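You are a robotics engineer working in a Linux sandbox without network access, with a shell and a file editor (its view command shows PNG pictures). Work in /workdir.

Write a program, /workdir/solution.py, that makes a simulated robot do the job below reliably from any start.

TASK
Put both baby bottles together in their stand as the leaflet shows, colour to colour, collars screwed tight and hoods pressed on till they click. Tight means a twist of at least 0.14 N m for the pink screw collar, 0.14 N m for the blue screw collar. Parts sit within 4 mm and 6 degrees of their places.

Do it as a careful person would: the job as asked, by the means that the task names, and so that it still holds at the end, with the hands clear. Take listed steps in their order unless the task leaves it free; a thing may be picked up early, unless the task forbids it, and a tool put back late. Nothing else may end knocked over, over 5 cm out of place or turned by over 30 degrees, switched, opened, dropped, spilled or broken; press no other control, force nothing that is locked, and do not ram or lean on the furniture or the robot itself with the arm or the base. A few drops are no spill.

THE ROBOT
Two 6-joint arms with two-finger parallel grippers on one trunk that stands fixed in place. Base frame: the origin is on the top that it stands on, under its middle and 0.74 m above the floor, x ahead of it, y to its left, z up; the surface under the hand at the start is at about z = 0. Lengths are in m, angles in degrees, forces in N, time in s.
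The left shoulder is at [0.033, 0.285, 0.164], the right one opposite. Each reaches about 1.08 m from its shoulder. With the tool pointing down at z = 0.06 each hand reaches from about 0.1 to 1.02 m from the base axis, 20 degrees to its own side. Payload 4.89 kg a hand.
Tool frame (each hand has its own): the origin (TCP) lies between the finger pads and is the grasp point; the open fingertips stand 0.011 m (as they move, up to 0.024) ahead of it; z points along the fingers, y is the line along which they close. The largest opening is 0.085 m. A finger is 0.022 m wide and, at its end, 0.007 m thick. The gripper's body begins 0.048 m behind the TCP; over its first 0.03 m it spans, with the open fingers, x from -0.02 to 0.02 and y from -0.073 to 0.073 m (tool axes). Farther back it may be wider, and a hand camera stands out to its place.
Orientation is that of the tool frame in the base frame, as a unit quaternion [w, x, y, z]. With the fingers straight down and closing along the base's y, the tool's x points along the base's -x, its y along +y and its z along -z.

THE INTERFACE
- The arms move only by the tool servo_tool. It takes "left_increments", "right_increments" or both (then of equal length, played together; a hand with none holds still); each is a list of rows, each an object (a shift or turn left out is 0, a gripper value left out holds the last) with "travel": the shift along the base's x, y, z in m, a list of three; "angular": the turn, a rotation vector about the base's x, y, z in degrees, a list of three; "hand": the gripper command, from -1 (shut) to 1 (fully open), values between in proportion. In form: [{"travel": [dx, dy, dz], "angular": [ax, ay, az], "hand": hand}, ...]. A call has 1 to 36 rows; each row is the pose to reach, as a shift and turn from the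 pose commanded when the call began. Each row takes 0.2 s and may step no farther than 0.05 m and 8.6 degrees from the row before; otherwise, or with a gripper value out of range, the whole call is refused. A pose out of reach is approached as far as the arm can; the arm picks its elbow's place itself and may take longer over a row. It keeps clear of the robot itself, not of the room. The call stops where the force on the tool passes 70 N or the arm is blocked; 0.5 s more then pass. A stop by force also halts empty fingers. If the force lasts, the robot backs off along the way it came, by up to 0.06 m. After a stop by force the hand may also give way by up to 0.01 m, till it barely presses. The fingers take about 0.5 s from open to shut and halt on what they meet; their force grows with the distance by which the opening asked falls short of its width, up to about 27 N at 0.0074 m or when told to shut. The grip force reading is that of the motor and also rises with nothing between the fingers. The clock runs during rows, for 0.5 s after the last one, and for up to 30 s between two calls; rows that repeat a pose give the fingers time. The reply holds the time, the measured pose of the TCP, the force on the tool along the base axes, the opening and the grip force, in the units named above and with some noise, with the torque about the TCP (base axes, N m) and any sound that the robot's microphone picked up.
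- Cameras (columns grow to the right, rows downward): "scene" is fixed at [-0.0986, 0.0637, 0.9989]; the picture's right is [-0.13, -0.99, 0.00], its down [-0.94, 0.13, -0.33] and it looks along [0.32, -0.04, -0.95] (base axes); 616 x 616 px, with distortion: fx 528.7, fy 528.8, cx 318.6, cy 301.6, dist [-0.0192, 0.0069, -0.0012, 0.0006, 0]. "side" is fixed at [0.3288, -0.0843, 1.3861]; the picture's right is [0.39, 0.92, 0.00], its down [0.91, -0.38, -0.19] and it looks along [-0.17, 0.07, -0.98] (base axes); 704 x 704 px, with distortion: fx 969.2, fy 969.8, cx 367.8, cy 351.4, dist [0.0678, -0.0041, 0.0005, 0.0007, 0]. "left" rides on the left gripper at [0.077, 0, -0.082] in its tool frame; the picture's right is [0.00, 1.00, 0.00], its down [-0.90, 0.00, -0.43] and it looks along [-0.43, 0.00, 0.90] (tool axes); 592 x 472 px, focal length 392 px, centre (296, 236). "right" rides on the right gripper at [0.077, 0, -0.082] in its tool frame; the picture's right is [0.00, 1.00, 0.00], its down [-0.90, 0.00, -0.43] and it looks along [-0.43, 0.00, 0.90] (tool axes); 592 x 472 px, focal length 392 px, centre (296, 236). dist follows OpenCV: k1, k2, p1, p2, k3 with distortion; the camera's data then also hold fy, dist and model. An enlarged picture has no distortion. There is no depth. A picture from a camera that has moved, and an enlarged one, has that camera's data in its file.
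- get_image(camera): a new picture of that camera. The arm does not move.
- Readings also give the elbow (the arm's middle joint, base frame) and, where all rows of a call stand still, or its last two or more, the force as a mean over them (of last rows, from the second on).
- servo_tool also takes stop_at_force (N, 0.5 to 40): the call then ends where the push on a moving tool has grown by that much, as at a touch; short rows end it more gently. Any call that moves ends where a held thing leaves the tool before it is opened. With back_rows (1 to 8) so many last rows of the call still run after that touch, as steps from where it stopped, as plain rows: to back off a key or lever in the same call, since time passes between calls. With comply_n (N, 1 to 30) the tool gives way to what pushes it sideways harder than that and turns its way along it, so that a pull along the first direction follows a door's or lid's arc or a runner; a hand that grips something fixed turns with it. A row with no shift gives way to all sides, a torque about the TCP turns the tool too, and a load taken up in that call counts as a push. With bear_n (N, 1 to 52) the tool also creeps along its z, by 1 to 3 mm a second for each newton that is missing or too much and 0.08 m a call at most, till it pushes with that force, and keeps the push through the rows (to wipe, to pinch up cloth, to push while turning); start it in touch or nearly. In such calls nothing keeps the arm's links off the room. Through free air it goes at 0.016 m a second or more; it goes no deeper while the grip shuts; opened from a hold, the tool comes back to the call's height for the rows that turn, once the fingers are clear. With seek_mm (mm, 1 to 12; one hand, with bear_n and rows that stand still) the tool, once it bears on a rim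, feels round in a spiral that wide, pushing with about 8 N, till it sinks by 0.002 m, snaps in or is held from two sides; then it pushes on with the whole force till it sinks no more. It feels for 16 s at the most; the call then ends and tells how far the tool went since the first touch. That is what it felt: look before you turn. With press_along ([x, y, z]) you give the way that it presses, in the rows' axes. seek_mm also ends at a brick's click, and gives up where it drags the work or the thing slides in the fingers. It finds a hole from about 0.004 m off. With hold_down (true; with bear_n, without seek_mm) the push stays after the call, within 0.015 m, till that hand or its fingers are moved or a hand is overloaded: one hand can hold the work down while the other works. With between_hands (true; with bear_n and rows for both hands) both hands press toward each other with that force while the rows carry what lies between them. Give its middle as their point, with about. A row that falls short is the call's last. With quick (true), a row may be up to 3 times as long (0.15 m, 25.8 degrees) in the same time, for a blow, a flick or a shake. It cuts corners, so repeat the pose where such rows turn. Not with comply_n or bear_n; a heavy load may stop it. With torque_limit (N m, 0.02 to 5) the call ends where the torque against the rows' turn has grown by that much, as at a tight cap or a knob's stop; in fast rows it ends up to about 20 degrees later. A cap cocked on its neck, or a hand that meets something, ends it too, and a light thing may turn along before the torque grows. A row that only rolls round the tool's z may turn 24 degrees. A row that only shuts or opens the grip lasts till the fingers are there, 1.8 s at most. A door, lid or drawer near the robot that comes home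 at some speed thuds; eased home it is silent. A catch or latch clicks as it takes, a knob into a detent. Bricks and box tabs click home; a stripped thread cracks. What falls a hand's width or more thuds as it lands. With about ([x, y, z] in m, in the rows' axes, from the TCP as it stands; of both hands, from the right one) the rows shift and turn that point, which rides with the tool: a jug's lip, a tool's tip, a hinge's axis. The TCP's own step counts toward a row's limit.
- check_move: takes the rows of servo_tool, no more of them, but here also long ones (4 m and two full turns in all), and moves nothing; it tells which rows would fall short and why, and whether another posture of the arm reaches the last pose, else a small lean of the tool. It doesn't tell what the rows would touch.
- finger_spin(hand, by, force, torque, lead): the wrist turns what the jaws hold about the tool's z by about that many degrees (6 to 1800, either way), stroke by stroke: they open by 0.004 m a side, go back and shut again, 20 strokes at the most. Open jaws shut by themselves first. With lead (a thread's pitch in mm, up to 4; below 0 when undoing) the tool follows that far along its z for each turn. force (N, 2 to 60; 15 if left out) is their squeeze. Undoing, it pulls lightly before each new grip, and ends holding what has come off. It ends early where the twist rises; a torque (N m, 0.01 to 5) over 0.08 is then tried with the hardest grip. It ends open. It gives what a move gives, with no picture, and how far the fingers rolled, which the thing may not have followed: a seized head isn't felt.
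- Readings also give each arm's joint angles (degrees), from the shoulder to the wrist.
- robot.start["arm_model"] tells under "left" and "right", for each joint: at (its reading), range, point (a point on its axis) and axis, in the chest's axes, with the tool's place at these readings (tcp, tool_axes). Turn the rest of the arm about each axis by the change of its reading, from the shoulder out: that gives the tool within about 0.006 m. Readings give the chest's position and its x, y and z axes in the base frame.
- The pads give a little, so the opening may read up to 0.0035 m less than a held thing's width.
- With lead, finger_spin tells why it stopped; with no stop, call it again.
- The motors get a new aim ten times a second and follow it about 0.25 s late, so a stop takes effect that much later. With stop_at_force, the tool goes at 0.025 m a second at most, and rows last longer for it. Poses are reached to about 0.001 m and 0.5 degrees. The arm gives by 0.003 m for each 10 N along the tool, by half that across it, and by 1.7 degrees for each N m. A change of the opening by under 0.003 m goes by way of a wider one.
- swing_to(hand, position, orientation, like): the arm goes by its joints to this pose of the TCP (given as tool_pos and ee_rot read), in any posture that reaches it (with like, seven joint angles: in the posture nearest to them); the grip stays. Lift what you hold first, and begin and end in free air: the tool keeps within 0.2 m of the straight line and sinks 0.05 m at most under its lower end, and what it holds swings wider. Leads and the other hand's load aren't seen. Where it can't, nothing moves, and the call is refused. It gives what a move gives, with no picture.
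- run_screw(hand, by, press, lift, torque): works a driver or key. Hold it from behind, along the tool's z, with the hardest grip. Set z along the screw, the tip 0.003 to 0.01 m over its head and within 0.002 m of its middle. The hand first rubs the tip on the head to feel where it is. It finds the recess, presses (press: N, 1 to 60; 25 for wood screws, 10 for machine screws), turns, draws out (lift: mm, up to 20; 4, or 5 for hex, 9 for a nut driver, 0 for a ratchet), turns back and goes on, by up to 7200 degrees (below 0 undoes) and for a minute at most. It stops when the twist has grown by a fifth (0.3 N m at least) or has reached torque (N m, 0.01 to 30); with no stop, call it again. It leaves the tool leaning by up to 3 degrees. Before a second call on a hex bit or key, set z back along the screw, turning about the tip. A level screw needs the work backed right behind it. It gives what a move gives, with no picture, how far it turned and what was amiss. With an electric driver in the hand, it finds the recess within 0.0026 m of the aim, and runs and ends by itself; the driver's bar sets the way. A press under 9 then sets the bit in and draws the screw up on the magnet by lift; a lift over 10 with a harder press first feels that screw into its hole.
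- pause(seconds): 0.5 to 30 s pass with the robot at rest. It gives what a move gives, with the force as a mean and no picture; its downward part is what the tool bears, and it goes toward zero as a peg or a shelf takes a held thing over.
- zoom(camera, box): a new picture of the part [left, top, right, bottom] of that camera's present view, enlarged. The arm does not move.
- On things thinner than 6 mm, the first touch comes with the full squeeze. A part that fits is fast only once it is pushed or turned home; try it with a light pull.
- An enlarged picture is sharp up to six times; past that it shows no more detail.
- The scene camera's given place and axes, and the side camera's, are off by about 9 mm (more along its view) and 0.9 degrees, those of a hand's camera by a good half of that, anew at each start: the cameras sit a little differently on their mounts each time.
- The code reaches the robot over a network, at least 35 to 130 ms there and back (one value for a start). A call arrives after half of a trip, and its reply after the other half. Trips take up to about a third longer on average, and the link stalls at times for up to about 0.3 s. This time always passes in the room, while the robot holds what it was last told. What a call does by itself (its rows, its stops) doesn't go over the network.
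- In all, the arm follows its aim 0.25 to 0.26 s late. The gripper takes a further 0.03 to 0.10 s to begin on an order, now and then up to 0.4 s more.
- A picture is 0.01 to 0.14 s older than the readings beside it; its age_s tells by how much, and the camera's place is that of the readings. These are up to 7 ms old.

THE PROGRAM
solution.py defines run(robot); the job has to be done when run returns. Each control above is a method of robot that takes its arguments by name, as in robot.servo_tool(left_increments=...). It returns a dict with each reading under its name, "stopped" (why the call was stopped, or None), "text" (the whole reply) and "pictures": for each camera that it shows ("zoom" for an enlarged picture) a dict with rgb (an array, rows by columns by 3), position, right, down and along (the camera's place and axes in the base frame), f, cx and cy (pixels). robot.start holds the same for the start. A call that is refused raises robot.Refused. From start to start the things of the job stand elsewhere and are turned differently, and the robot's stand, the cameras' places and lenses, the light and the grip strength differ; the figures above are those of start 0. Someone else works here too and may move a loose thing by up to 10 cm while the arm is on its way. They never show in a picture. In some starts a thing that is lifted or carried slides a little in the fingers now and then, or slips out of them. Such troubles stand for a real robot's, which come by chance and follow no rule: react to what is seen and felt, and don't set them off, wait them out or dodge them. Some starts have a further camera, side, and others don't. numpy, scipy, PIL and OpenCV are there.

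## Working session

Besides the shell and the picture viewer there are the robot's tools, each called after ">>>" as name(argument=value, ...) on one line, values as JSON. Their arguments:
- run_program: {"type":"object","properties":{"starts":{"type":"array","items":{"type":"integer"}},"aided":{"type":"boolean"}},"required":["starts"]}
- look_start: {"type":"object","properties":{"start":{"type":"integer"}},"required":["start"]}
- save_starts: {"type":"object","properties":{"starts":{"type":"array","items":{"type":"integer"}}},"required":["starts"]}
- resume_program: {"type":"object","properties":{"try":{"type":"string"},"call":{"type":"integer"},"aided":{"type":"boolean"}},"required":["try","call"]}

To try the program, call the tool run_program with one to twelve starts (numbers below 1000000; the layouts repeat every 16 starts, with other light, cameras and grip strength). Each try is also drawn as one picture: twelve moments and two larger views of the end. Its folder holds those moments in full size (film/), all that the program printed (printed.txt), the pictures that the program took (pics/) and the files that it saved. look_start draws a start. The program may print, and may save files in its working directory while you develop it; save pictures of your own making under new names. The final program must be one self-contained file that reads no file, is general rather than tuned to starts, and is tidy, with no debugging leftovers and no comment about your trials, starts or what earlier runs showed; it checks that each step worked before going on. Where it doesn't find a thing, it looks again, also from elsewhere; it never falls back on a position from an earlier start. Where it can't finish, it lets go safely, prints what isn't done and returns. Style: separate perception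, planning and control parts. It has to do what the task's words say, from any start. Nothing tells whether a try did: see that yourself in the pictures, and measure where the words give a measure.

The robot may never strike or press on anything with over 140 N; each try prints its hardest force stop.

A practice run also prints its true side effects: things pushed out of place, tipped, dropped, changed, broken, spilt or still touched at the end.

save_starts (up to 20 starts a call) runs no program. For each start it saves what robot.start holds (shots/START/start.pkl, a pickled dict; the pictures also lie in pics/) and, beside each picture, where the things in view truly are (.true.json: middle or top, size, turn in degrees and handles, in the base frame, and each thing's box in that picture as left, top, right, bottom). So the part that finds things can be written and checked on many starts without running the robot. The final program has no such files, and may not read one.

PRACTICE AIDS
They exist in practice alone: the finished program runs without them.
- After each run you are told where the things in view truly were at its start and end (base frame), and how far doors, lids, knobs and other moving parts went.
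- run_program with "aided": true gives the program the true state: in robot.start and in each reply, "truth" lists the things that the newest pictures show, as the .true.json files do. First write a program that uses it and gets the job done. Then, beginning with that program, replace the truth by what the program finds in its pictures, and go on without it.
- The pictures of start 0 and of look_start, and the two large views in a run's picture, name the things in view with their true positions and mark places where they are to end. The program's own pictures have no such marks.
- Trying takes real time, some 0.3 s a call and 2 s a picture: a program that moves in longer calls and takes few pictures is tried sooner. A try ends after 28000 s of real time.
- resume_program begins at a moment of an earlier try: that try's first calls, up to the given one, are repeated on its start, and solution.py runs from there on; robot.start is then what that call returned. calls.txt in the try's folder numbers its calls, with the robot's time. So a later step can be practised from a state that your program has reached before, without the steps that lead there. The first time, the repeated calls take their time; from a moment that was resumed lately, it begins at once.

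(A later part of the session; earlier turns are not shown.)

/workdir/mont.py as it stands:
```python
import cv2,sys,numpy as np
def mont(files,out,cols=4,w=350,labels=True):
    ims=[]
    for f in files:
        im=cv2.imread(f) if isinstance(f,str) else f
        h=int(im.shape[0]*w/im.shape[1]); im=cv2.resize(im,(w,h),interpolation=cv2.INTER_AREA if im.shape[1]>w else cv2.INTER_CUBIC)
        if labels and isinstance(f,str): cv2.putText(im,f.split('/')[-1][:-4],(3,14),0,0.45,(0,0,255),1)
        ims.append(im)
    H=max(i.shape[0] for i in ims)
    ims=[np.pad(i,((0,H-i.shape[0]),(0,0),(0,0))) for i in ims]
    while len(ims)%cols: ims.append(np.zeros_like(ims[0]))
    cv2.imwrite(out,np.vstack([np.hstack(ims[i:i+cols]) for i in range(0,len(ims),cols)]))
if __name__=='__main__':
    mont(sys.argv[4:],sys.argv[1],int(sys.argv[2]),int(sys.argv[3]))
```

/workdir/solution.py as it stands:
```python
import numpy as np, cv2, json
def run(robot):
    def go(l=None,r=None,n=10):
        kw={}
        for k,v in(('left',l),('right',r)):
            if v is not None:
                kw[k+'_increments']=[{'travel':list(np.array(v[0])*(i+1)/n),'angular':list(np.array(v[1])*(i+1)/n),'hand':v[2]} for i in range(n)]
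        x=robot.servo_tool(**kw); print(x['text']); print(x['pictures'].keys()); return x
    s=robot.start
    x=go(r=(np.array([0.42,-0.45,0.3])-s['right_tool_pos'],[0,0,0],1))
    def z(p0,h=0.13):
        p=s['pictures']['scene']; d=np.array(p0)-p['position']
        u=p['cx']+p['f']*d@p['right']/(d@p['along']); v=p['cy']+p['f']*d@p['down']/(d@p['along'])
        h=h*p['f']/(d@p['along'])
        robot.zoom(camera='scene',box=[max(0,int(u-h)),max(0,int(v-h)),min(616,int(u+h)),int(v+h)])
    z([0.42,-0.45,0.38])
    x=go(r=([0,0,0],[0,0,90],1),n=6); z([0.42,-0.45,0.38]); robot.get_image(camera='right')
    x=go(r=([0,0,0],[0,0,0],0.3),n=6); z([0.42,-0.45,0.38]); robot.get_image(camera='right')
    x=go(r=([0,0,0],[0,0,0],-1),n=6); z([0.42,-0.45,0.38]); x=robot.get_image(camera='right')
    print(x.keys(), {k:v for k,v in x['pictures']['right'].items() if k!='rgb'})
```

View /workdir/view/m.png

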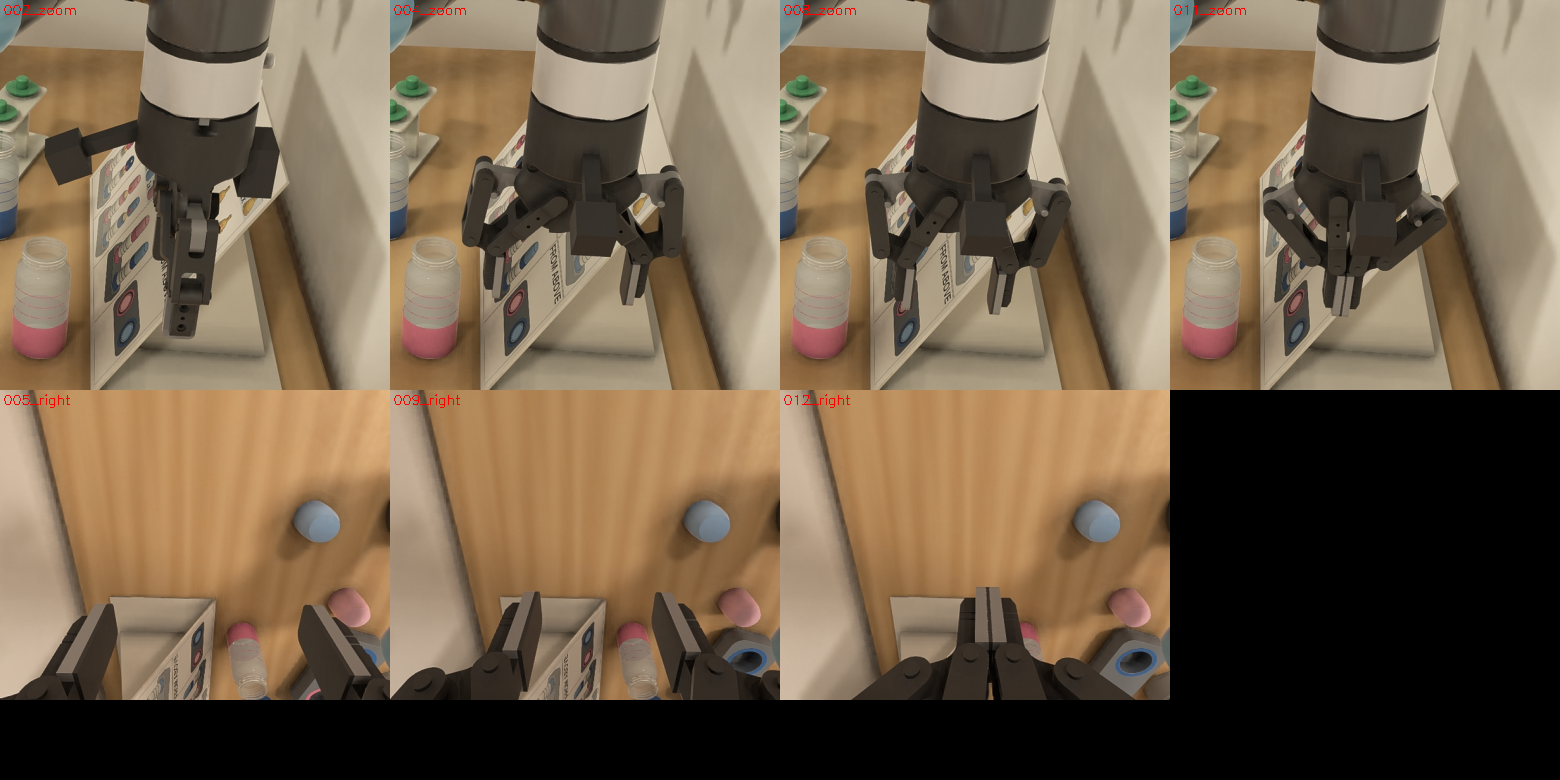

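```bash
cd /workdir; cat > src/a_head.py <<'E'
"""Assemble two baby bottles in their stand: bottle, vent tube, teat, screw collar, hood."""
import itertools
from dataclasses import dataclass, field

import cv2
import numpy as np
from scipy import ndimage
from scipy.optimize import least_squares
from scipy.spatial.transform import Rotation

E
cat > src/b_kin.py <<'E'
# ======================================================================================
# Geometry of the robot
# ======================================================================================
UP = np.array([0.0, 0.0, 1.0])
TOOL_DOWN = np.diag([-1.0, 1.0, -1.0])
SIDES = ("left", "right")
MIRROR = {"left": np.array([1.0, 1.0, 1.0]), "right": np.array([1.0, -1.0, 1.0])}
SHOULDER = np.array([0.06, 0.42, 0.164])
UPPER_ARM, FOREARM, WRIST_ASIDE, WRIST_AHEAD, WRIST_TO_TCP = 0.425, 0.392, 0.134, 0.1, 0.242
JOINT_LOW = np.radians([-165, -90, 8, -60, 15, -170])
JOINT_HIGH = np.radians([165, 107, 160, 268, 165, 170])
MAX_OPENING = 0.085


def other(side):
    return SIDES[1 - SIDES.index(side)]


def turn(axis, angle):
    """Rotation matrices about one base axis (0, 1 or 2); angle in radians, of any shape."""
    angle = np.asarray(angle, float)
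    i, j = (axis + 1) % 3, (axis + 2) % 3
    m = np.zeros(angle.shape + (3, 3))
    m[..., axis, axis] = 1
    m[..., i, i] = m[..., j, j] = np.cos(angle)
    m[..., j, i] = np.sin(angle)
    m[..., i, j] = -np.sin(angle)
    return m


def tool_rotation(yaw, lean=0.0):
    """Tool pointing down, turned by yaw; a positive lean tips the wrist away from its camera."""
    return turn(2, yaw) @ turn(1, lean) @ TOOL_DOWN


def rotation_vector(matrix):
    return Rotation.from_matrix(matrix).as_rotvec()


def forward(side, q):
    """Places of an arm's joints and its tool pose for joint angles q (..., 6)."""
    q = np.asarray(q, float)
    pan = turn(2, -q[..., 0])
    ahead, aside = pan[..., :, 0], pan[..., :, 1]

    def link(angle):
        return np.sin(angle)[..., None] * ahead + np.cos(angle)[..., None] * UP

    pitch = q[..., 1] + q[..., 2] - q[..., 3]
    rot = pan @ turn(1, pitch) @ turn(0, q[..., 4] - np.pi / 2) @ turn(2, q[..., 5]) @ TOOL_DOWN
    elbow = SHOULDER + UPPER_ARM * link(q[..., 1])
    wrist = elbow + FOREARM * link(q[..., 1] + q[..., 2])
    bend = wrist - WRIST_ASIDE * aside
    hand = bend + WRIST_AHEAD * link(pitch + np.pi / 2)
    m = MIRROR[side]
    places = dict(shoulder=SHOULDER + 0 * aside, aside=aside, elbow=elbow, wrist=wrist, bend=bend,
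                  hand=hand, tcp=hand + WRIST_TO_TCP * rot[..., :, 2])
    places = {name: value * m for name, value in places.items()}
    places["rot"] = rot * np.outer(m, m)
    return places


def inverse(side, position, rot):
    """Joint angles (elbow up, wrist unflipped) for tool poses; NaN where out of reach."""
    m = MIRROR[side]
    rot = rot * np.outer(m, m)
    hand = position * m - WRIST_TO_TCP * rot[..., :, 2] - SHOULDER
    with np.errstate(invalid="ignore"):
        radius = np.hypot(hand[..., 0], hand[..., 1])
        pan = -np.arctan2(hand[..., 1], hand[..., 0]) - np.arcsin(WRIST_ASIDE / radius)
        local = turn(2, pan) @ rot @ TOOL_DOWN
        pitch = np.arctan2(local[..., 0, 2], local[..., 2, 2])
        roll = -np.arcsin(np.clip(local[..., 1, 2], -1, 1))
        spin = np.arctan2(local[..., 1, 0], local[..., 1, 1])
        out = np.sqrt(radius ** 2 - WRIST_ASIDE ** 2) - WRIST_AHEAD * np.cos(pitch)
        high = hand[..., 2] + WRIST_AHEAD * np.sin(pitch)
        elbow = np.arccos((out ** 2 + high ** 2 - UPPER_ARM ** 2 - FOREARM ** 2) / (2 * UPPER_ARM * FOREARM))
        lift = np.arctan2(out, high) - np.arctan2(FOREARM * np.sin(elbow), UPPER_ARM + FOREARM * np.cos(elbow))
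        q = np.stack([pan, lift, elbow, lift + elbow - pitch, roll + np.pi / 2, spin], -1)
        within = np.all((q >= JOINT_LOW) & (q <= JOINT_HIGH), -1)
    return np.where(within[..., None], q, np.nan)


def arm_capsules(places):
    """The arm as capsules (start, end, radius); the first four are its base and upper arm."""
    s, a, e, w, b, h = (places[k] for k in ("shoulder", "aside", "elbow", "wrist", "bend", "hand"))
    z = places["rot"][..., :, 2]
    return [(s - 0.17 * UP, s, 0.066),
            (s, s - 0.158 * a, 0.063),
            (s - 0.138 * a, e - 0.138 * a, 0.054),
            (e - 0.158 * a, e - 0.015 * a, 0.062),
            (e - 0.007 * a, w - 0.007 * a, 0.043),
            (w + 0.015 * a, b, 0.044),
            (b - 0.25 * (h - b), h, 0.044),
            (h - 0.025 * z, h + 0.14 * z, 0.041)]


def finger_reach(opening):
    """How far the fingertips stand ahead of the TCP at this opening."""
    return 0.024 - 0.013 * (opening / MAX_OPENING) ** 2.5


def gripper_spheres(opening):
    """Rows of x, y, z, radius in the tool frame that cover fingers, linkage and camera."""
    half, tip = opening / 2, finger_reach(opening)
    knuckle = 0.045 + 0.2 * opening
    spheres = [(0.0, 0.0, -0.075, 0.033), (0.06, 0.0, -0.105, 0.012), (0.089, 0.0, -0.098, 0.021),
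               (-0.042, 0.0, -0.085, 0.019), (-0.042, 0.0, -0.11, 0.019)]
    for sy, sx in itertools.product((-1, 1), repeat=2):
        spheres += [(0.006 * sx, sy * (half + 0.004), tip - 0.005, 0.0055),
                    (0.005 * sx, sy * (half + 0.006), tip - 0.017, 0.008),
                    (0.005 * sx, sy * (half + 0.007), tip - 0.031, 0.009),
                    (0.007 * sx, sy * (half + 0.02), tip - 0.047, 0.012),
                    (0.007 * sx, sy * (half + 0.02 + knuckle) / 2, tip - 0.066, 0.014),
                    (0.007 * sx, sy * knuckle, -0.07, 0.014),
                    (0.007 * sx, sy * 0.03, -0.07, 0.016)]
    return np.array(spheres)


E
cat > src/d_plan.py <<'E'
# ======================================================================================
# Planning: clearance and paths
# ======================================================================================
ROOM_FRONT, ROOM_LEFT = 0.66, 0.66


def segment_distance(points, start, end):
    along = end - start
    t = np.clip(np.sum((points - start) * along, -1) / np.sum(along * along, -1), 0, 1)
    return np.linalg.norm(points - start - t[..., None] * along, axis=-1)


def outside(excess):
    """Signed distance from how far a point lies beyond each pair of faces."""
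    return np.linalg.norm(np.maximum(excess, 0), axis=-1) + np.minimum(excess.max(-1), 0)


def capsule(start, end, radius):
    start, end = np.asarray(start, float), np.asarray(end, float)
    return lambda p: segment_distance(p, start, end) - radius


def box(centre, half, rot=np.eye(3)):
    return lambda p: outside(np.abs((p - centre) @ rot) - half)


def cylinder(foot, radius, height, axis=UP):
    def distance(p):
        along = (p - foot) @ axis
        across = np.linalg.norm(p - foot - along[..., None] * axis, axis=-1)
        return outside(np.stack([across - radius, np.abs(along - height / 2) - height / 2], -1))
    return distance


MAST = [cylinder(np.zeros(3), 0.05, 0.09),
        box(np.array([-0.01, 0.0, 0.1]), np.array([0.095, 0.026, 0.011])),
        capsule((0.0, 0.0, 0.11), (-0.16, 0.0, 0.8), 0.02),
        capsule((-0.14, -0.03, 0.86), (-0.14, 0.03, 0.86), 0.07)]


def arm_spheres(side, q, opening, load=None):
    """Centres (..., n, 3) and radii of spheres that cover an arm, from its shoulder to its load."""
    places = forward(side, q)
    centres, radii = [], []
    for (start, end, radius), count in zip(arm_capsules(places)[1:], (4, 9, 4, 10, 4, 4, 6)):
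        t = np.linspace(0, 1, count)[:, None]
        centres.append(start[..., None, :] * (1 - t) + end[..., None, :] * t)
        radii += [radius] * count
    hand = gripper_spheres(opening) if load is None else np.vstack([gripper_spheres(opening), load])
    centres.append(places["tcp"][..., None, :] + hand[:, :3] @ np.swapaxes(places["rot"], -1, -2))
    return np.concatenate(centres, -2), np.concatenate([radii, hand[:, 3]]), places


@dataclass
class Space:
    """What one arm has to keep clear of, and the shape of its hand meanwhile."""
    side: str
    solids: list
    other_q: np.ndarray = None
    opening: float = MAX_OPENING
    load: np.ndarray = None

    def clearance(self, q):
        """Least distance between the arm and anything else, for each posture in q."""
        q = np.atleast_2d(q)
        valid = np.all(np.isfinite(q), -1)
        result = np.full(len(q), -1.0)
        if valid.any():
            result[valid] = self._clearance(q[valid])
        return result

    def _clearance(self, q):
        points, radii, places = arm_spheres(self.side, q, self.opening, self.load)
        gap = np.minimum(ROOM_FRONT - points[..., 0], ROOM_LEFT - points[..., 1])
        gap = np.minimum(gap, points[..., 2] + 0.02)
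        for solid in self.solids:
            gap = np.minimum(gap, solid(points))
        for solid in MAST + ([] if self.other_q is None else arm_solids(other(self.side), self.other_q)):
            gap = np.minimum(gap, solid(points) - BODY_MARGIN)
        beyond_forearm = slice(31, None)
        for start, end, radius in arm_capsules(places)[:3]:
            own = segment_distance(points[:, beyond_forearm], start[:, None], end[:, None]) - radius
            gap[:, beyond_forearm] = np.minimum(gap[:, beyond_forearm], own - BODY_MARGIN)
        return (gap - radii).min(-1)


BODY_MARGIN = 0.0


def arm_solids(side, q):
    places = forward(side, q)

    def on_tool(start, end, radius):
        return capsule(places["tcp"] + places["rot"] @ start, places["tcp"] + places["rot"] @ end, radius)

    return [capsule(*c) for c in arm_capsules(places)] + [
        on_tool((0, -0.055, -0.06), (0, 0.055, -0.06), 0.028), on_tool((-0.035, 0, -0.1), (0.089, 0, -0.1), 0.026),
        on_tool((0, -0.048, -0.04), (0, -0.044, 0.005), 0.016), on_tool((0, 0.048, -0.04), (0, 0.044, 0.005), 0.016)]


JOINT_LEVER = np.array([0.7, 0.7, 0.6, 0.3, 0.25, 0.1])


def joint_line(a, b, step=0.02):
    """Postures from a to b so close that nothing on the arm moves much over step between two."""
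    count = int(np.ceil(np.linalg.norm((b - a) * JOINT_LEVER) / step)) + 1
    return np.linspace(a, b, max(count, 2))


def find_path(space, start, goal, margin=0.02, tries=400):
    """Waypoints in joint space from start to goal, or None."""
    ends = np.array([start, goal])
    end_gaps = space.clearance(ends)

    def free(a, b):
        line = joint_line(a, b)
        from_ends = np.linalg.norm((line[:, None] - ends) * JOINT_LEVER, axis=-1)
        needed = np.minimum(margin, (end_gaps - 0.002 + 0.15 * from_ends).min(-1))
        return bool(np.all(space.clearance(line) >= needed))

    if free(start, goal):
        return [start, goal]
    rng = np.random.default_rng(0)
    trees = [[[start]], [[goal]]]
    for attempt in range(tries):
        spread = np.array([0.5, 0.4, 0.4, 0.0, 0.1, 0.8]) * min(1.5, 0.3 + attempt / 60)
        via = start + rng.uniform() * (goal - start)
        noise = rng.normal(size=6) * spread
        noise[3] = noise[1] + noise[2] + 0.1 * rng.normal()
        via = np.clip(via + noise, JOINT_LOW, JOINT_HIGH)
        if space.clearance(via)[0] < margin:
            continue
        links = []
        for tree in trees:
            nearest = sorted(tree, key=lambda path: np.linalg.norm((path[-1] - via) * JOINT_LEVER))
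            links.append(next((path for path in [tree[0]] + nearest[:2] if free(path[-1], via)), None))
            if links[-1]:
                tree.append(links[-1] + [via])
        if all(links):
            return shorten(links[0] + [via] + links[1][::-1], free)
    return None


def shorten(path, free):
    short = [path[0]]
    i = 0
    while i < len(path) - 1:
        i = next(j for j in range(len(path) - 1, i, -1) if j == i + 1 or free(path[i], path[j]))
        short.append(path[i])
    return short


E
cat > src/e_ctl.py <<'E'
# ======================================================================================
# Control of one arm
# ======================================================================================
class Trouble(Exception):
    """A step did not work."""


class Arm:
    """Moves one hand and keeps its latest readings."""

    def __init__(self, robot, side, readings):
        self.robot, self.side, self.readings = robot, side, readings
        self.offset = np.zeros(3)

    def read(self, name):
        return np.array(self.readings[f"{self.side}_{name}"], float)

    @property
    def position(self):
        return self.read("tool_pos") + self.offset

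    @property
    def rot(self):
        return Rotation.from_quat(np.roll(self.read("ee_rot"), -1)).as_matrix()

    @property
    def joints(self):
        return np.radians(np.delete(self.read("joint angles"), 2))

    @property
    def width(self):
        return float(self.read("gripper_width"))

    def call(self, tool, **arguments):
        reply = getattr(self.robot, tool)(**arguments)
        self.readings.update(reply)
        return reply

    def rows(self, rows, **options):
        return self.call("servo_tool", **{f"{self.side}_increments": rows}, **options)

    def row(self, position, rot):
        """The row that brings the tool from where it is to this pose."""
        return {"travel": (position - self.position).tolist(),
                "angular": np.degrees(rotation_vector(rot @ self.rot.T)).tolist()}

    def follow(self, path, step=0.035):
        """Follow waypoints in joint space; True unless something stopped the arm."""
        fine = np.vstack([joint_line(a, b, 0.002) for a, b in zip(path, path[1:])])
        places = forward(self.side, fine)
        shift = np.linalg.norm(np.diff(places["tcp"], axis=0), axis=1) / step
        swing = Rotation.from_matrix(places["rot"][1:] @ np.swapaxes(places["rot"][:-1], 1, 2)).magnitude()
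        effort = np.maximum.reduce([shift, swing / np.radians(7.0), np.abs(np.diff(fine[:, :3], axis=0)).max(1) / 0.13])
        progress = np.concatenate([[0], np.cumsum(effort)])
        marks = np.linspace(0, progress[-1], int(progress[-1]) + 2)[1:]
        chosen = np.minimum(np.searchsorted(progress, marks), len(fine) - 1)
        for part in np.array_split(chosen, int(np.ceil(len(chosen) / 34))):
            rows = [self.row(places["tcp"][i], places["rot"][i]) for i in part]
            if self.rows(rows + rows[-1:])["stopped"]:
                return False
        return True

    def line(self, position, rot=None, step=0.02, opening=None, **options):
        """Go straight to a pose; the reply tells whether something stopped the hand."""
        goal = self.row(position, self.rot if rot is None else rot)
        travel, angular = np.array(goal["travel"]), np.array(goal["angular"])
        count = int(min(34, max(np.linalg.norm(travel) / step, np.linalg.norm(angular) / 7.0) + 1))
        rows = [{"travel": (travel * t).tolist(), "angular": (angular * t).tolist()}
                for t in np.arange(1, count + 1) / count]
        if opening is not None:
            rows[0]["hand"] = hand_command(opening)
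        return self.rows(rows + rows[-1:], **options)

    def settle(self, position, rot, within=0.0003):
        """Go to a nearby pose and correct what the arm falls short by."""
        for _ in range(3):
            turned = np.linalg.norm(rotation_vector(rot @ self.rot.T))
            if np.linalg.norm(position - self.position) < within and turned < 0.004:
                break
            self.line(position, rot)

    def grip(self, opening):
        return self.rows([{"hand": hand_command(opening)}] * 2)

    def force(self):
        """The mean force on the tool at rest."""
        self.call("pause", seconds=0.8)
        return self.read("mean force")


def hand_command(opening):
    return float(np.clip(2 * opening / MAX_OPENING - 1, -1, 1))


E
cat > build.sh <<'E'
#!/bin/bash
# usage: build.sh files...  -> solution.py
cd /workdir; cat "$@" > solution.py; python3 -m py_compile solution.py
E
chmod +x build.sh
cat src/a_head.py src/b_kin.py src/d_plan.py src/e_ctl.py > core.py
python3 -c "
from core import *; from truth import *
np.set_printoptions(precision=4,suppress=True,linewidth=200)
for s in (0,4,10):
    st=start(s)
    for side in SIDES:
        a=Arm(None,side,st); p=forward(side,a.joints)
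        print(p['tcp']-a.position, np.degrees(rotation_vector(p['rot']@a.rot.T)), np.degrees(inverse(side,a.position,a.rot)-a.joints))
q=np.radians([-26.7, -21.5, 113.9, 92.3, 90.0, -116.7]); p=forward('right',q); print(p['tcp'],Rotation.from_matrix(p['rot']).as_quat())
q=np.radians([30, -21.5, 113.9, 62.3, 60.0, 50]); p=forward('right',q); print(np.degrees(inverse('right',p['tcp'],p['rot'])))
m=start(0)['arm_model']['right']; P=np.array(m['tcp']); R=np.array(m['tool_axes']).T; qq=np.insert(np.degrees(q),2,0)
for i in range(6,-1,-1):
    r=Rotation.from_rotvec(np.array(m['axis'][i])*np.radians(qq[i]-m['at'][i])).as_matrix(); P=m['point'][i]+r@(P-m['point'][i]); R=r@R
print(P+[0,0,.164]-p['tcp'],R-p['rot'])
"
```

```text
[0.0005 0.0006 0.0002] [0. 0. 0.] [ 0.0721 -0.0252  0.0568  0.0316  0.      0.0721]
[-0.     -0.0001 -0.0001] [0. 0. 0.] [ 0.0098  0.0083 -0.0287 -0.0204  0.      0.0098]
[ 0.0002 -0.0002  0.0004] [0. 0. 0.] [-0.0351 -0.0236  0.0763  0.0527  0.     -0.0351]
[-0.0002 -0.0004 -0.0001] [0. 0. 0.] [ 0.0283  0.0513 -0.0752 -0.0239  0.      0.0283]
[ 0.0003 -0.0004  0.    ] [0. 0. 0.] [-0.0315 -0.064   0.0832  0.0192  0.     -0.0315]
[-0.0004 -0.0006  0.0003] [0. 0. 0.] [ 0.0747  0.0726 -0.0233  0.0493  0.      0.0747]
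[ 0.4199 -0.451   0.3008] [-0.7071  0.7071  0.0008 -0.0003]
[ 30.  -21.5 113.9  62.3  60.   50. ]
[-0.0001 -0.     -0.    ] [[ 0.0001 -0.     -0.0001]
 [ 0.     -0.     -0.    ]
 [ 0.0001 -0.0001  0.0001]]
```

```bash
cd /workdir; cat > src/x_aid.py <<'E'
np.set_printoptions(precision=4,suppress=True,linewidth=200)
class Aid:
    def __init__(s,robot):
        s.robot=robot; s.rd=dict(robot.start); s.arms={k:Arm(robot,k,s.rd) for k in SIDES}; s.T={}
        s.refresh()
    def refresh(s):
        s.T=list(s.rd['truth'])
        for cam in ('side','scene'):
            if len(s.T)>=13: break
            for t in s.robot.get_image(camera=cam)['truth']:
                if not any(o['name']==t['name'] and np.allclose(o['centre'],t['centre'],atol=.003) for o in s.T): s.T.append(t)
    def get(s,name,near=None):
        c=[t for t in s.T if name in t['name']]
        if near is not None: c.sort(key=lambda t:np.linalg.norm(np.array(t['centre'][:2])-near[:2]))
        return c[0]
    def solids(s,skip=()):
        out=[]
        for t in s.T:
            if any(t is k for k in skip): continue
            c=np.array(t['centre']); h=np.array(t['size'])/2; R=turn(2,np.radians(t['yaw']))
            if t['name']=='leaflet':
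                if R[0,1]<0: R=R@turn(2,np.pi)
                a=np.arctan2(0.265,0.193); out.append(box(c,np.array([0.21,0.165,0.004]),R@turn(0,a)))
                out.append(box(c+R@[0,0.05,-0.066],np.array([0.21,0.05,0.066]),R))
            elif 'stand' in t['name'] or 'rack' in t['name']: out.append(box(c,h,R))
            else: out.append(cylinder(c-h[2]*UP,h[0],2*h[2]))
        return out
    def space(s,side,skip=(),opening=MAX_OPENING,load=None):
        return Space(side,s.solids(skip),s.arms[other(side)].joints,opening,load)
    def go(s,side,pos,rot,load=None,skip=()):
        a=s.arms[side]; sp=s.space(side,skip,a.width,load)
        path=find_path(sp,a.joints,inverse(side,np.array(pos),rot))
        assert path is not None,('no path',sp.clearance([a.joints,inverse(side,np.array(pos),rot)]))
        ok=a.follow(path)
        if not ok: print('STOPPED',s.rd['text']); raise SystemExit
        a.settle(np.array(pos),rot)
    def best_yaw(s,side,pts,opening,skip=(),lean=0,load=None):
        sp=s.space(side,skip,opening,load); yaws=np.radians(np.arange(-180,180,10))
        R=tool_rotation(yaws,lean+0*yaws)
        c=np.min([sp.clearance(inverse(side,np.array(p),R)) for p in pts],0)
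        i=np.argmax(np.minimum(c,0.03)-0.002*np.abs(yaws)); print('yaw',np.degrees(yaws[i]),'clear',c[i]); return R[i]
    def say(s,side,tag):
        a=s.arms[side]; r=s.rd
        print(tag,'t',r['t'],'pos',a.position,'F',r[side+'_wrist_force'],'T',r[side+'_torque'],'w',a.width,'gf',r[side+'_grip_force'],'stop',r['stopped'],'|',' / '.join(l for l in r['text'].split('\n') if not l.startswith(('left_','right_','chest','t:','left joints','right joints'))))
    def show(s,*names):
        s.refresh()
        for t in s.T:
            if any(n in t['name'] for n in names): print('    ',t['name'],t['centre'],'yaw',t['yaw'],'tilt',t['tilt'],t['foot_top_z'],{k:v for k,v in t.items() if k not in('name','centre','yaw','tilt','foot_top_z','size','box')})
    def zoom(s,cam,p0,h=0.07):
        p=s.robot.start['pictures'][cam]; d=np.array(p0)-p['position']
        u=p['cx']+p['f']*d@p['right']/(d@p['along']); v=p['cy']+p['f']*d@p['down']/(d@p['along'])
        h=h*p['f']/(d@p['along'])
        s.robot.zoom(camera=cam,box=[max(0,int(u-h)),max(0,int(v-h)),int(u+h),int(v+h)])
    def well(s,colour):
        t=s.get('stand'); y=np.radians(t['yaw'])
        return np.array([*t['centre'][:2],0])+np.array([np.cos(y),np.sin(y),0])*(0.054 if colour=='blue' else -0.054)
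    def pick(s,side,t,z,opening,hover=0.1):
        a=s.arms[side]; p=np.array([*t['centre'][:2],z])
        R=s.best_yaw(side,[p,p+0.05*UP,p+hover*UP],opening,[t])
        a.grip(opening); s.go(side,p+hover*UP,R); s.robot.get_image(camera=side)
        a.line(p,R); a.settle(p,R); s.say(side,'at'); a.grip(0); s.say(side,'grip')
        a.line(p+hover*UP,R); s.say(side,'lifted'); s.robot.get_image(camera=side); s.show(t['name'])
E
cat > src/x1.py <<'E'
def run(robot):
    A=Aid(robot); L,R=A.arms['left'],A.arms['right']
    t=A.get('blue baby'); A.pick('left',t,0.092,0.085)
    w=A.well('blue'); load=np.array([[0,0,z,0.03] for z in (0,0.03,0.065)])
    t=A.get('blue baby')
    rot=A.best_yaw('left',[w+0.1*UP,w+0.15*UP],0.07,[t])
    A.go('left',w+0.19*UP,rot,load,[t]); robot.get_image(camera='left')
    L.line(w+0.135*UP,rot); L.settle(w+0.135*UP,rot); A.say('left','over'); robot.get_image(camera='left'); A.zoom('scene',w+0.06*UP,0.1)
    L.line(w+0.085*UP,rot,step=0.004,stop_at_force=4); A.say('left','touch'); A.show('blue baby','stand')
    L.line(w+0.085*UP,rot,step=0.002,stop_at_force=15); A.say('left','push'); A.show('blue baby','stand')
    L.line(L.position+0.003*UP); A.say('left','relax'); print(L.force())
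    for k in range(3):
        L.line(L.position,turn(2,np.radians(-8))@L.rot); A.say('left','twist'); A.show('blue baby','stand')
    L.grip(0.08); L.line(L.position+0.1*UP); A.show('blue baby','stand'); robot.get_image(camera='left'); A.zoom('scene',w+0.06*UP,0.1)
E
./build.sh src/a_head.py src/b_kin.py src/d_plan.py src/e_ctl.py src/x_aid.py src/x1.py
```

```text
(no output)
```

>>> run_program(starts=[14], aided=true)

```text
start 14: the program ran to its end; ended at 38 s after 35 calls; force stops 0; side effects: none; picture: runs/004_start14/film.png
truly, at the start (base frame, m): bottle stand middle [0.189, -0.008, 0.018], turned -67.0 degrees; pink baby bottle middle [0.272, -0.205, 0.061], turned -127.0 degrees; green vent tube middle [0.268, 0.283, 0.058], turned -96.0 degrees; bottle teat middle [0.024, 0.238, 0.024], turned -95.0 degrees; blue baby bottle middle [0.132, 0.178, 0.061], turned -90.0 degrees; green vent tube middle [0.26, 0.207, 0.058], turned -96.0 degrees; bottle teat middle [0.175, 0.265, 0.024], turned -96.0 degrees; pink screw collar middle [0.001, 0.126, 0.013], turned -63.0 degrees; pink bottle hood middle [0.175, -0.339, 0.026], turned -72.0 degrees; blue screw collar middle [0.068, -0.24, 0.013], turned -69.0 degrees; blue bottle hood middle [0.179, -0.243, 0.026], turned -90.0 degrees; leaflet middle [0.47, -0.126, 0.133], turned -92.0 degrees; draining rack middle [0.264, 0.245, 0.039], turned -96.0 degrees
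truly, at the end (base frame, m): bottle stand middle [0.189, -0.008, 0.018], turned -67.0 degrees; pink baby bottle middle [0.272, -0.205, 0.061], turned -127.0 degrees; green vent tube middle [0.268, 0.283, 0.058], turned -96.0 degrees; bottle teat middle [0.024, 0.238, 0.024], turned -95.0 degrees; blue baby bottle middle [0.212, -0.062, 0.071], turned -136.0 degrees; green vent tube middle [0.26, 0.207, 0.058], turned -96.0 degrees; bottle teat middle [0.175, 0.265, 0.024], turned -96.0 degrees; pink screw collar middle [0.001, 0.126, 0.013], turned -63.0 degrees; pink bottle hood middle [0.175, -0.339, 0.026], turned -72.0 degrees; blue screw collar middle [0.068, -0.24, 0.013], turned -69.0 degrees; blue bottle hood middle [0.179, -0.243, 0.026], turned -90.0 degrees; leaflet middle [0.47, -0.126, 0.133], turned -92.0 degrees; draining rack middle [0.264, 0.245, 0.039], turned -96.0 degrees
top None | 
     blue baby bottle [0.132, 0.178, 0.16] yaw -90.0 tilt 0 [0.099, 0.221] {}
yaw 0.0 clear 0.04750094229292471
over t 25.8 pos [ 0.2108 -0.0575  0.1352] F [-0.4, -0.3, -0.7] T [0.02, 0.01, 0.01] w 0.0576 gf 22.5 stop None | 
touch t 27.3 pos [ 0.2108 -0.0577  0.1291] F [0.0, 0.6, -1.0] T [-0.01, -0.01, -0.05] w 0.0576 gf 21.9 stop stopped in row 4 (left hand): the force on the tool changed by as much as was asked; the commanded pose now lies on the row's line, as far along as the tool got | stopped in row 4 (left hand): the force on the tool changed by as much as was asked; the commanded pose now lies on the row's line, as far along as the tool got
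     bottle stand [0.189, -0.008, 0.018] yaw -67.0 tilt 0 [0.0, 0.036] {}
     blue baby bottle [0.211, -0.058, 0.097] yaw -95.0 tilt 0 [0.036, 0.158] {}
push t 29.0 pos [ 0.2105 -0.0578  0.1285] F [-0.4, -0.7, -0.2] T [0.06, -0.02, -0.02] w 0.0576 gf 22.5 stop stopped in row 5 (left hand): the force on the tool changed by as much as was asked; the commanded pose now lies on the row's line, as far along as the tool got | stopped in row 5 (left hand): the force on the tool changed by as much as was asked; the commanded pose now lies on the row's line, as far along as the tool got
     bottle stand [0.189, -0.008, 0.018] yaw -67.0 tilt 0 [0.0, 0.036] {}
     blue baby bottle [0.21, -0.058, 0.097] yaw -95.0 tilt 1 [0.035, 0.159] {}
relax t 30.0 pos [ 0.21   -0.057   0.1314] F [0.2, 0.2, -0.8] T [-0.02, 0.02, -0.02] w 0.0576 gf 22.0 stop None | 
[-0.03 -0.1  -0.32]
twist t 32.6 pos [ 0.2105 -0.0579  0.131 ] F [-0.2, -0.3, -0.4] T [0.01, 0.01, -0.06] w 0.0576 gf 22.2 stop None | 
     bottle stand [0.189, -0.008, 0.018] yaw -67.0 tilt 0 [0.0, 0.036] {}
     blue baby bottle [0.21, -0.058, 0.099] yaw -103.0 tilt 1 [0.037, 0.161] {}
twist t 33.8 pos [ 0.2106 -0.0578  0.1317] F [0.2, 0.0, -0.6] T [0.0, 0.0, -0.02] w 0.0576 gf 22.1 stop None | 
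     bottle stand [0.189, -0.008, 0.018] yaw -67.0 tilt 0 [0.0, 0.036] {}
     blue baby bottle [0.21, -0.057, 0.1] yaw -112.0 tilt 1 [0.038, 0.162] {}
twist t 35.0 pos [ 0.2106 -0.0579  0.1313] F [0.4, 0.3, -0.7] T [0.01, 0.01, -0.03] w 0.0576 gf 22.6 stop None | 
     bottle stand [0.189, -0.008, 0.018] yaw -67.0 tilt 0 [0.0, 0.036] {}
     blue baby bottle [0.21, -0.058, 0.099] yaw -120.0 tilt 1 [0.037, 0.161] {}
     bottle stand [0.189, -0.008, 0.018] yaw -67.0 tilt 0 [0.0, 0.036] {}
     blue baby bottle [0.212, -0.062, 0.071] yaw -136.0 tilt 0 [0.01, 0.132] {}
```

```bash
cd /workdir; python3 mont.py view/m.png 3 500 $(ls runs/004_start14/pics/*{left,zoom}.png | sort | tail -n +2 | head -6 ); ls runs/004_start14/pics/*png | wc -l
```

```text
11
```

View /workdir/view/m.png

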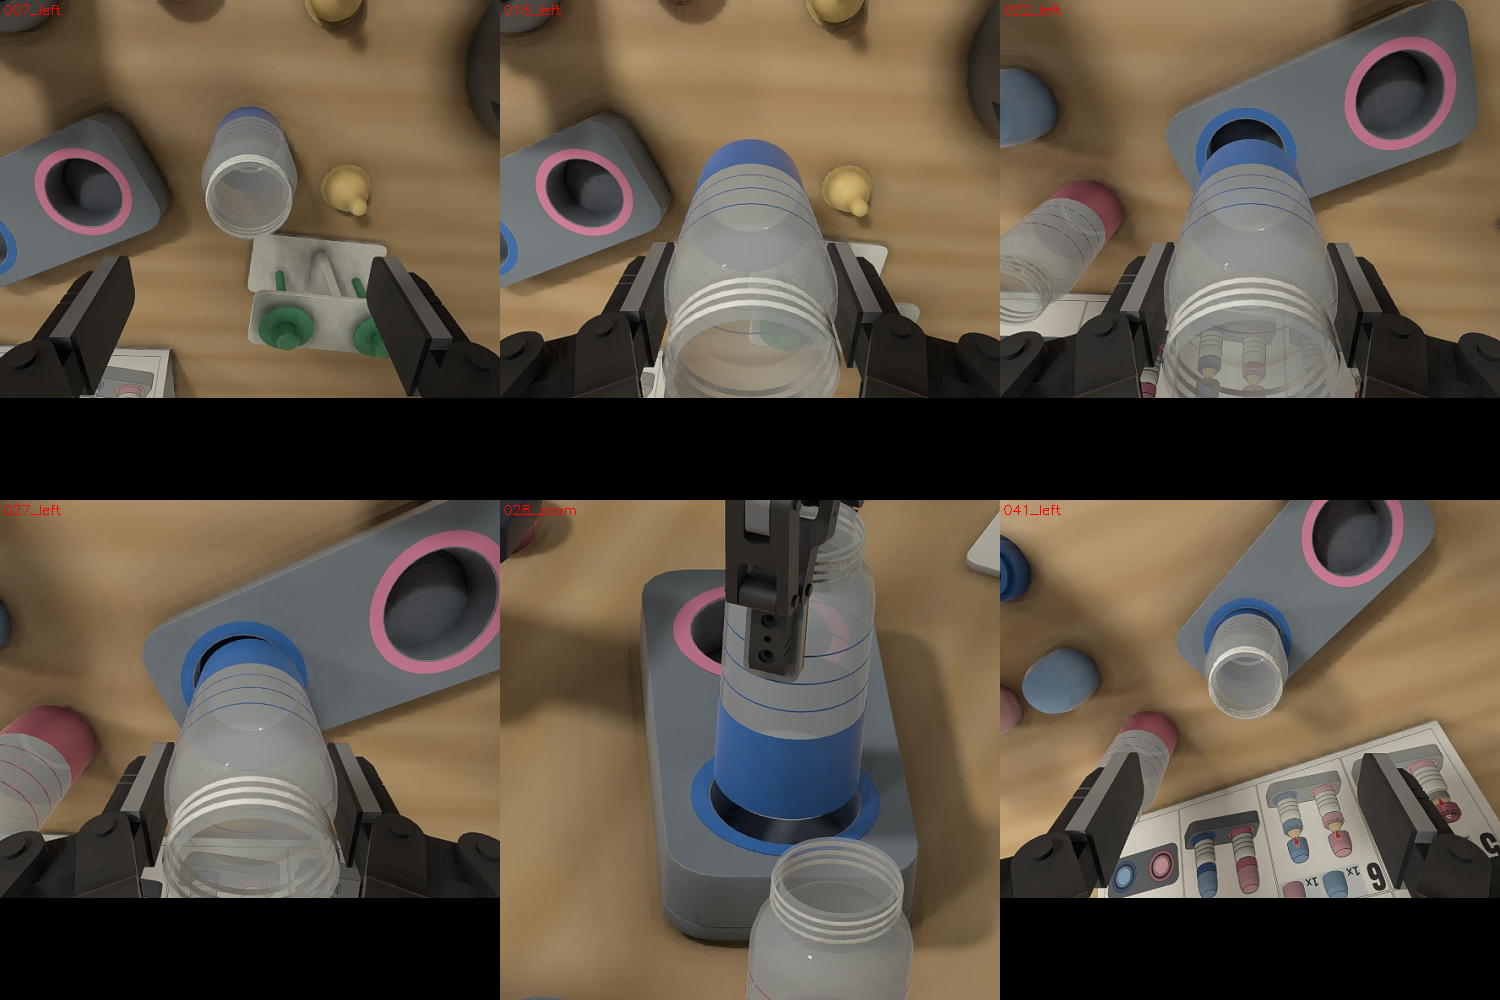

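```bash
cd /workdir; python3 - <<'E'
s=open('src/x_aid.py').read()
s=s.replace("0.054 if colour=='blue' else -0.054","0.058 if colour=='blue' else -0.058")
i=s.index("    def pick(")
s=s[:i]+'''    def pick(s,side,t,z,opening,hover=0.1,leans=(0,10,20,30,40),skip=()):
        a=s.arms[side]; p=np.array([*t['centre'][:2],z]); sp=s.space(side,[t,*skip],opening)
        yaws=np.radians(np.arange(-180,180,10))
        for lean in np.radians(leans):
            Rs=tool_rotation(yaws,lean+0*yaws)
            c=np.min([sp.clearance(inverse(side,p+h*UP,Rs)) for h in (0,hover/3,2*hover/3,hover)],0)
            i=np.argmax(np.minimum(c,0.03)-0.001*np.abs(yaws))
            if c[i]>0.012: break
        R=Rs[i]; print('pick',t['name'],'lean',np.degrees(lean),'yaw',np.degrees(yaws[i]),'clear',c[i])
        a.grip(opening); s.go(side,p+hover*UP,R); s.robot.get_image(camera=side)
        a.line(p,R); a.settle(p,R); s.say(side,'at'); a.grip(0); s.say(side,'grip')
        a.line(p+hover*UP,R); s.say(side,'lifted'); s.robot.get_image(camera=side); s.show(t['name'])
        return lean
'''
open('src/x_aid.py','w').write(s)
E
cat > src/x1.py <<'E'
def run(robot):
    A=Aid(robot); L,R=A.arms['left'],A.arms['right']
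    t=A.get('blue baby'); A.pick('left',t,0.092,0.085)
    w=A.well('blue'); load=np.array([[0,0,z,0.03] for z in (0,0.03,0.065)])
    t=A.get('blue baby')
    rot=A.best_yaw('left',[w+0.1*UP,w+0.15*UP],0.07,[t])
    A.go('left',w+0.19*UP,rot,load,[t])
    L.line(w+0.135*UP,rot); L.settle(w+0.135*UP,rot); A.say('left','over')
    L.line(w+0.095*UP,rot,step=0.004,stop_at_force=4); A.say('left','touch'); A.show('blue baby','stand')
    L.line(w+0.092*UP,rot,step=0.002,stop_at_force=15); A.say('left','push'); A.show('blue baby','stand')
    print(L.force())
    for k in range(3):
        L.line(L.position,turn(2,np.radians(-8))@L.rot); A.say('left','twist'); print(L.force(),L.read('torque')); A.show('blue baby','stand')
    L.line(L.position+0.003*UP); A.say('left','pull'); print(L.force());A.show('blue baby','stand')
    L.line(L.position-0.006*UP,step=0.002,stop_at_force=4)
    L.grip(0.08); L.line(L.position+0.1*UP); A.show('blue baby','stand'); robot.get_image(camera='left'); A.zoom('scene',w+0.06*UP,0.1)
    w=np.array([*A.get('blue baby')['centre'][:2],0])
    t=A.get('vent',np.array([0.26,0.2])); A.pick('left',t,0.112,0.045,hover=0.11,skip=[A.get('rack')])
    t=A.get('vent',L.position)
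    A.go('left',w+0.26*UP,rot,np.array([[0,0,z,0.01] for z in (0.03,0.06,0.09)]),[t]); robot.get_image(camera='left')
    L.line(w+0.175*UP,rot); L.settle(w+0.175*UP,rot); A.say('left','over'); robot.get_image(camera='left');A.zoom('scene',w+0.14*UP,0.06)
    L.line(w+0.145*UP,rot,step=0.003,stop_at_force=3); A.say('left','touch'); A.show('blue baby','vent');A.zoom('scene',w+0.14*UP,0.06)
    L.line(w+0.145*UP,rot,step=0.002,stop_at_force=10); A.say('left','push'); A.show('blue baby','vent')
    L.grip(0.045); L.line(L.position+0.08*UP); A.show('blue baby','vent'); robot.get_image(camera='left'); A.zoom('scene',w+0.14*UP,0.06)
E
./build.sh src/a_head.py src/b_kin.py src/d_plan.py src/e_ctl.py src/x_aid.py src/x1.py
```

```text
(no output)
```

>>> run_program(starts=[14], aided=true)

```text
start 14: the program ran to its end; ended at 77 s after 74 calls; force stops 0; side effects: none; picture: runs/005_start14/film.png
truly, at the start (base frame, m): bottle stand middle [0.189, -0.008, 0.018], turned -67.0 degrees; pink baby bottle middle [0.272, -0.205, 0.061], turned -127.0 degrees; green vent tube middle [0.268, 0.283, 0.058], turned -96.0 degrees; bottle teat middle [0.024, 0.238, 0.024], turned -95.0 degrees; blue baby bottle middle [0.132, 0.178, 0.061], turned -90.0 degrees; green vent tube middle [0.26, 0.207, 0.058], turned -96.0 degrees; bottle teat middle [0.175, 0.265, 0.024], turned -96.0 degrees; pink screw collar middle [0.001, 0.126, 0.013], turned -63.0 degrees; pink bottle hood middle [0.175, -0.339, 0.026], turned -72.0 degrees; blue screw collar middle [0.068, -0.24, 0.013], turned -69.0 degrees; blue bottle hood middle [0.179, -0.243, 0.026], turned -90.0 degrees; leaflet middle [0.47, -0.126, 0.133], turned -92.0 degrees; draining rack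 middle [0.264, 0.245, 0.039], turned -96.0 degrees
truly, at the end (base frame, m): bottle stand middle [0.189, -0.008, 0.018], turned -67.0 degrees; pink baby bottle middle [0.272, -0.205, 0.061], turned -127.0 degrees; green vent tube middle [0.268, 0.283, 0.058], turned -96.0 degrees; bottle teat middle [0.024, 0.238, 0.024], turned -95.0 degrees; blue baby bottle middle [0.102, -0.186, 0.029], turned 64.0 degrees; green vent tube middle [0.153, -0.094, 0.033], turned -170.0 degrees; bottle teat middle [0.175, 0.265, 0.024], turned -96.0 degrees; pink screw collar middle [0.001, 0.126, 0.013], turned -63.0 degrees; pink bottle hood middle [0.175, -0.339, 0.026], turned -72.0 degrees; blue screw collar middle [0.063, -0.251, 0.013], turned -71.0 degrees; blue bottle hood middle [0.179, -0.243, 0.026], turned -90.0 degrees; leaflet middle [0.47, -0.126, 0.133], turned -92.0 degrees
[-0.9, -0.2, -0.3] T [0.0, 0.02, 0.07] w 0.0004 gf 18.9 stop None | 
[ 0.31 -0.05 -0.05]
     bottle stand [0.189, -0.008, 0.018] yaw -67.0 tilt 0 [0.0, 0.036] {}
     blue baby bottle [0.117, -0.155, 0.029] yaw 64.0 tilt 90 [-0.011, 0.069] {}
     bottle stand [0.189, -0.008, 0.018] yaw -67.0 tilt 0 [0.0, 0.036] {}
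     blue baby bottle [0.117, -0.155, 0.029] yaw 64.0 tilt 90 [-0.011, 0.069] {}
pick green vent tube lean 0.0 yaw 50.0 clear 0.03083113640762313
at t 60.2 pos [0.2595 0.2067 0.1112] F [0.0, -1.3, -0.6] T [-0.04, -0.03, 0.01] w 0.0449 gf 0.1 stop None | 
grip t 61.4 pos [0.2596 0.2067 0.1114] F [-0.4, -0.5, 1.2] T [0.02, 0.01, -0.02] w 0.0165 gf 22.6 stop None | 
lifted t 63.4 pos [0.2595 0.2072 0.2223] F [0.1, -0.4, -0.4] T [-0.01, -0.01, -0.01] w 0.0165 gf 23.5 stop None | 
     green vent tube [0.268, 0.283, 0.058] yaw -96.0 tilt 0 [0.016, 0.1] {}
     green vent tube [0.26, 0.208, 0.169] yaw -96.0 tilt 0 [0.127, 0.211] {}
over t 72.1 pos [ 0.1319 -0.1413  0.2601] F [-0.2, 0.3, 0.0] T [0.02, -0.01, -0.01] w 0.0165 gf 22.7 stop None | left hand out of reach, approached as far as the arm can: row 1 (row 1: the arm would meet the other arm; short by 0.017 m and 0.0 degrees)
touch t 73.1 pos [ 0.1319 -0.1413  0.2601] F [0.5, 0.2, 0.1] T [-0.02, 0.04, -0.02] w 0.0165 gf 23.1 stop None | left hand out of reach, approached as far as the arm can: row 1 (row 1: the arm would meet the other arm; short by 0.004 m and 0.0 degrees)
     green vent tube [0.268, 0.283, 0.058] yaw -96.0 tilt 0 [0.016, 0.1] {}
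     blue baby bottle [0.117, -0.155, 0.029] yaw 64.0 tilt 90 [-0.011, 0.069] {}
     green vent tube [0.132, -0.141, 0.207] yaw -144.0 tilt 0 [0.165, 0.249] {}
push t 74.8 pos [ 0.1323 -0.143   0.2518] F [-0.3, 1.2, 0.3] T [-0.02, 0.0, 0.0] w 0.0165 gf 23.1 stop None | left hand out of reach, approached as far as the arm can: row 4 (row 4: the arm would meet the other arm; short by 0.005 m and 0.0 degrees)
     green vent tube [0.268, 0.283, 0.058] yaw -96.0 tilt 0 [0.016, 0.1] {}
     blue baby bottle [0.117, -0.155, 0.029] yaw 64.0 tilt 90 [-0.011, 0.069] {}
     green vent tube [0.133, -0.143, 0.199] yaw -144.0 tilt 0 [0.156, 0.241] {}
     green vent tube [0.268, 0.283, 0.058] yaw -96.0 tilt 0 [0.016, 0.1] {}
     blue baby bottle [0.093, -0.205, 0.029] yaw 64.0 tilt 90 [-0.012, 0.07] {}
     green vent tube [0.153, -0.094, 0.033] yaw -170.0 tilt 44 [-0.018, 0.084] {}
     blue baby bottle [0.097, -0.198, 0.029] yaw 64.0 tilt 90 [-0.011, 0.07] {}
```

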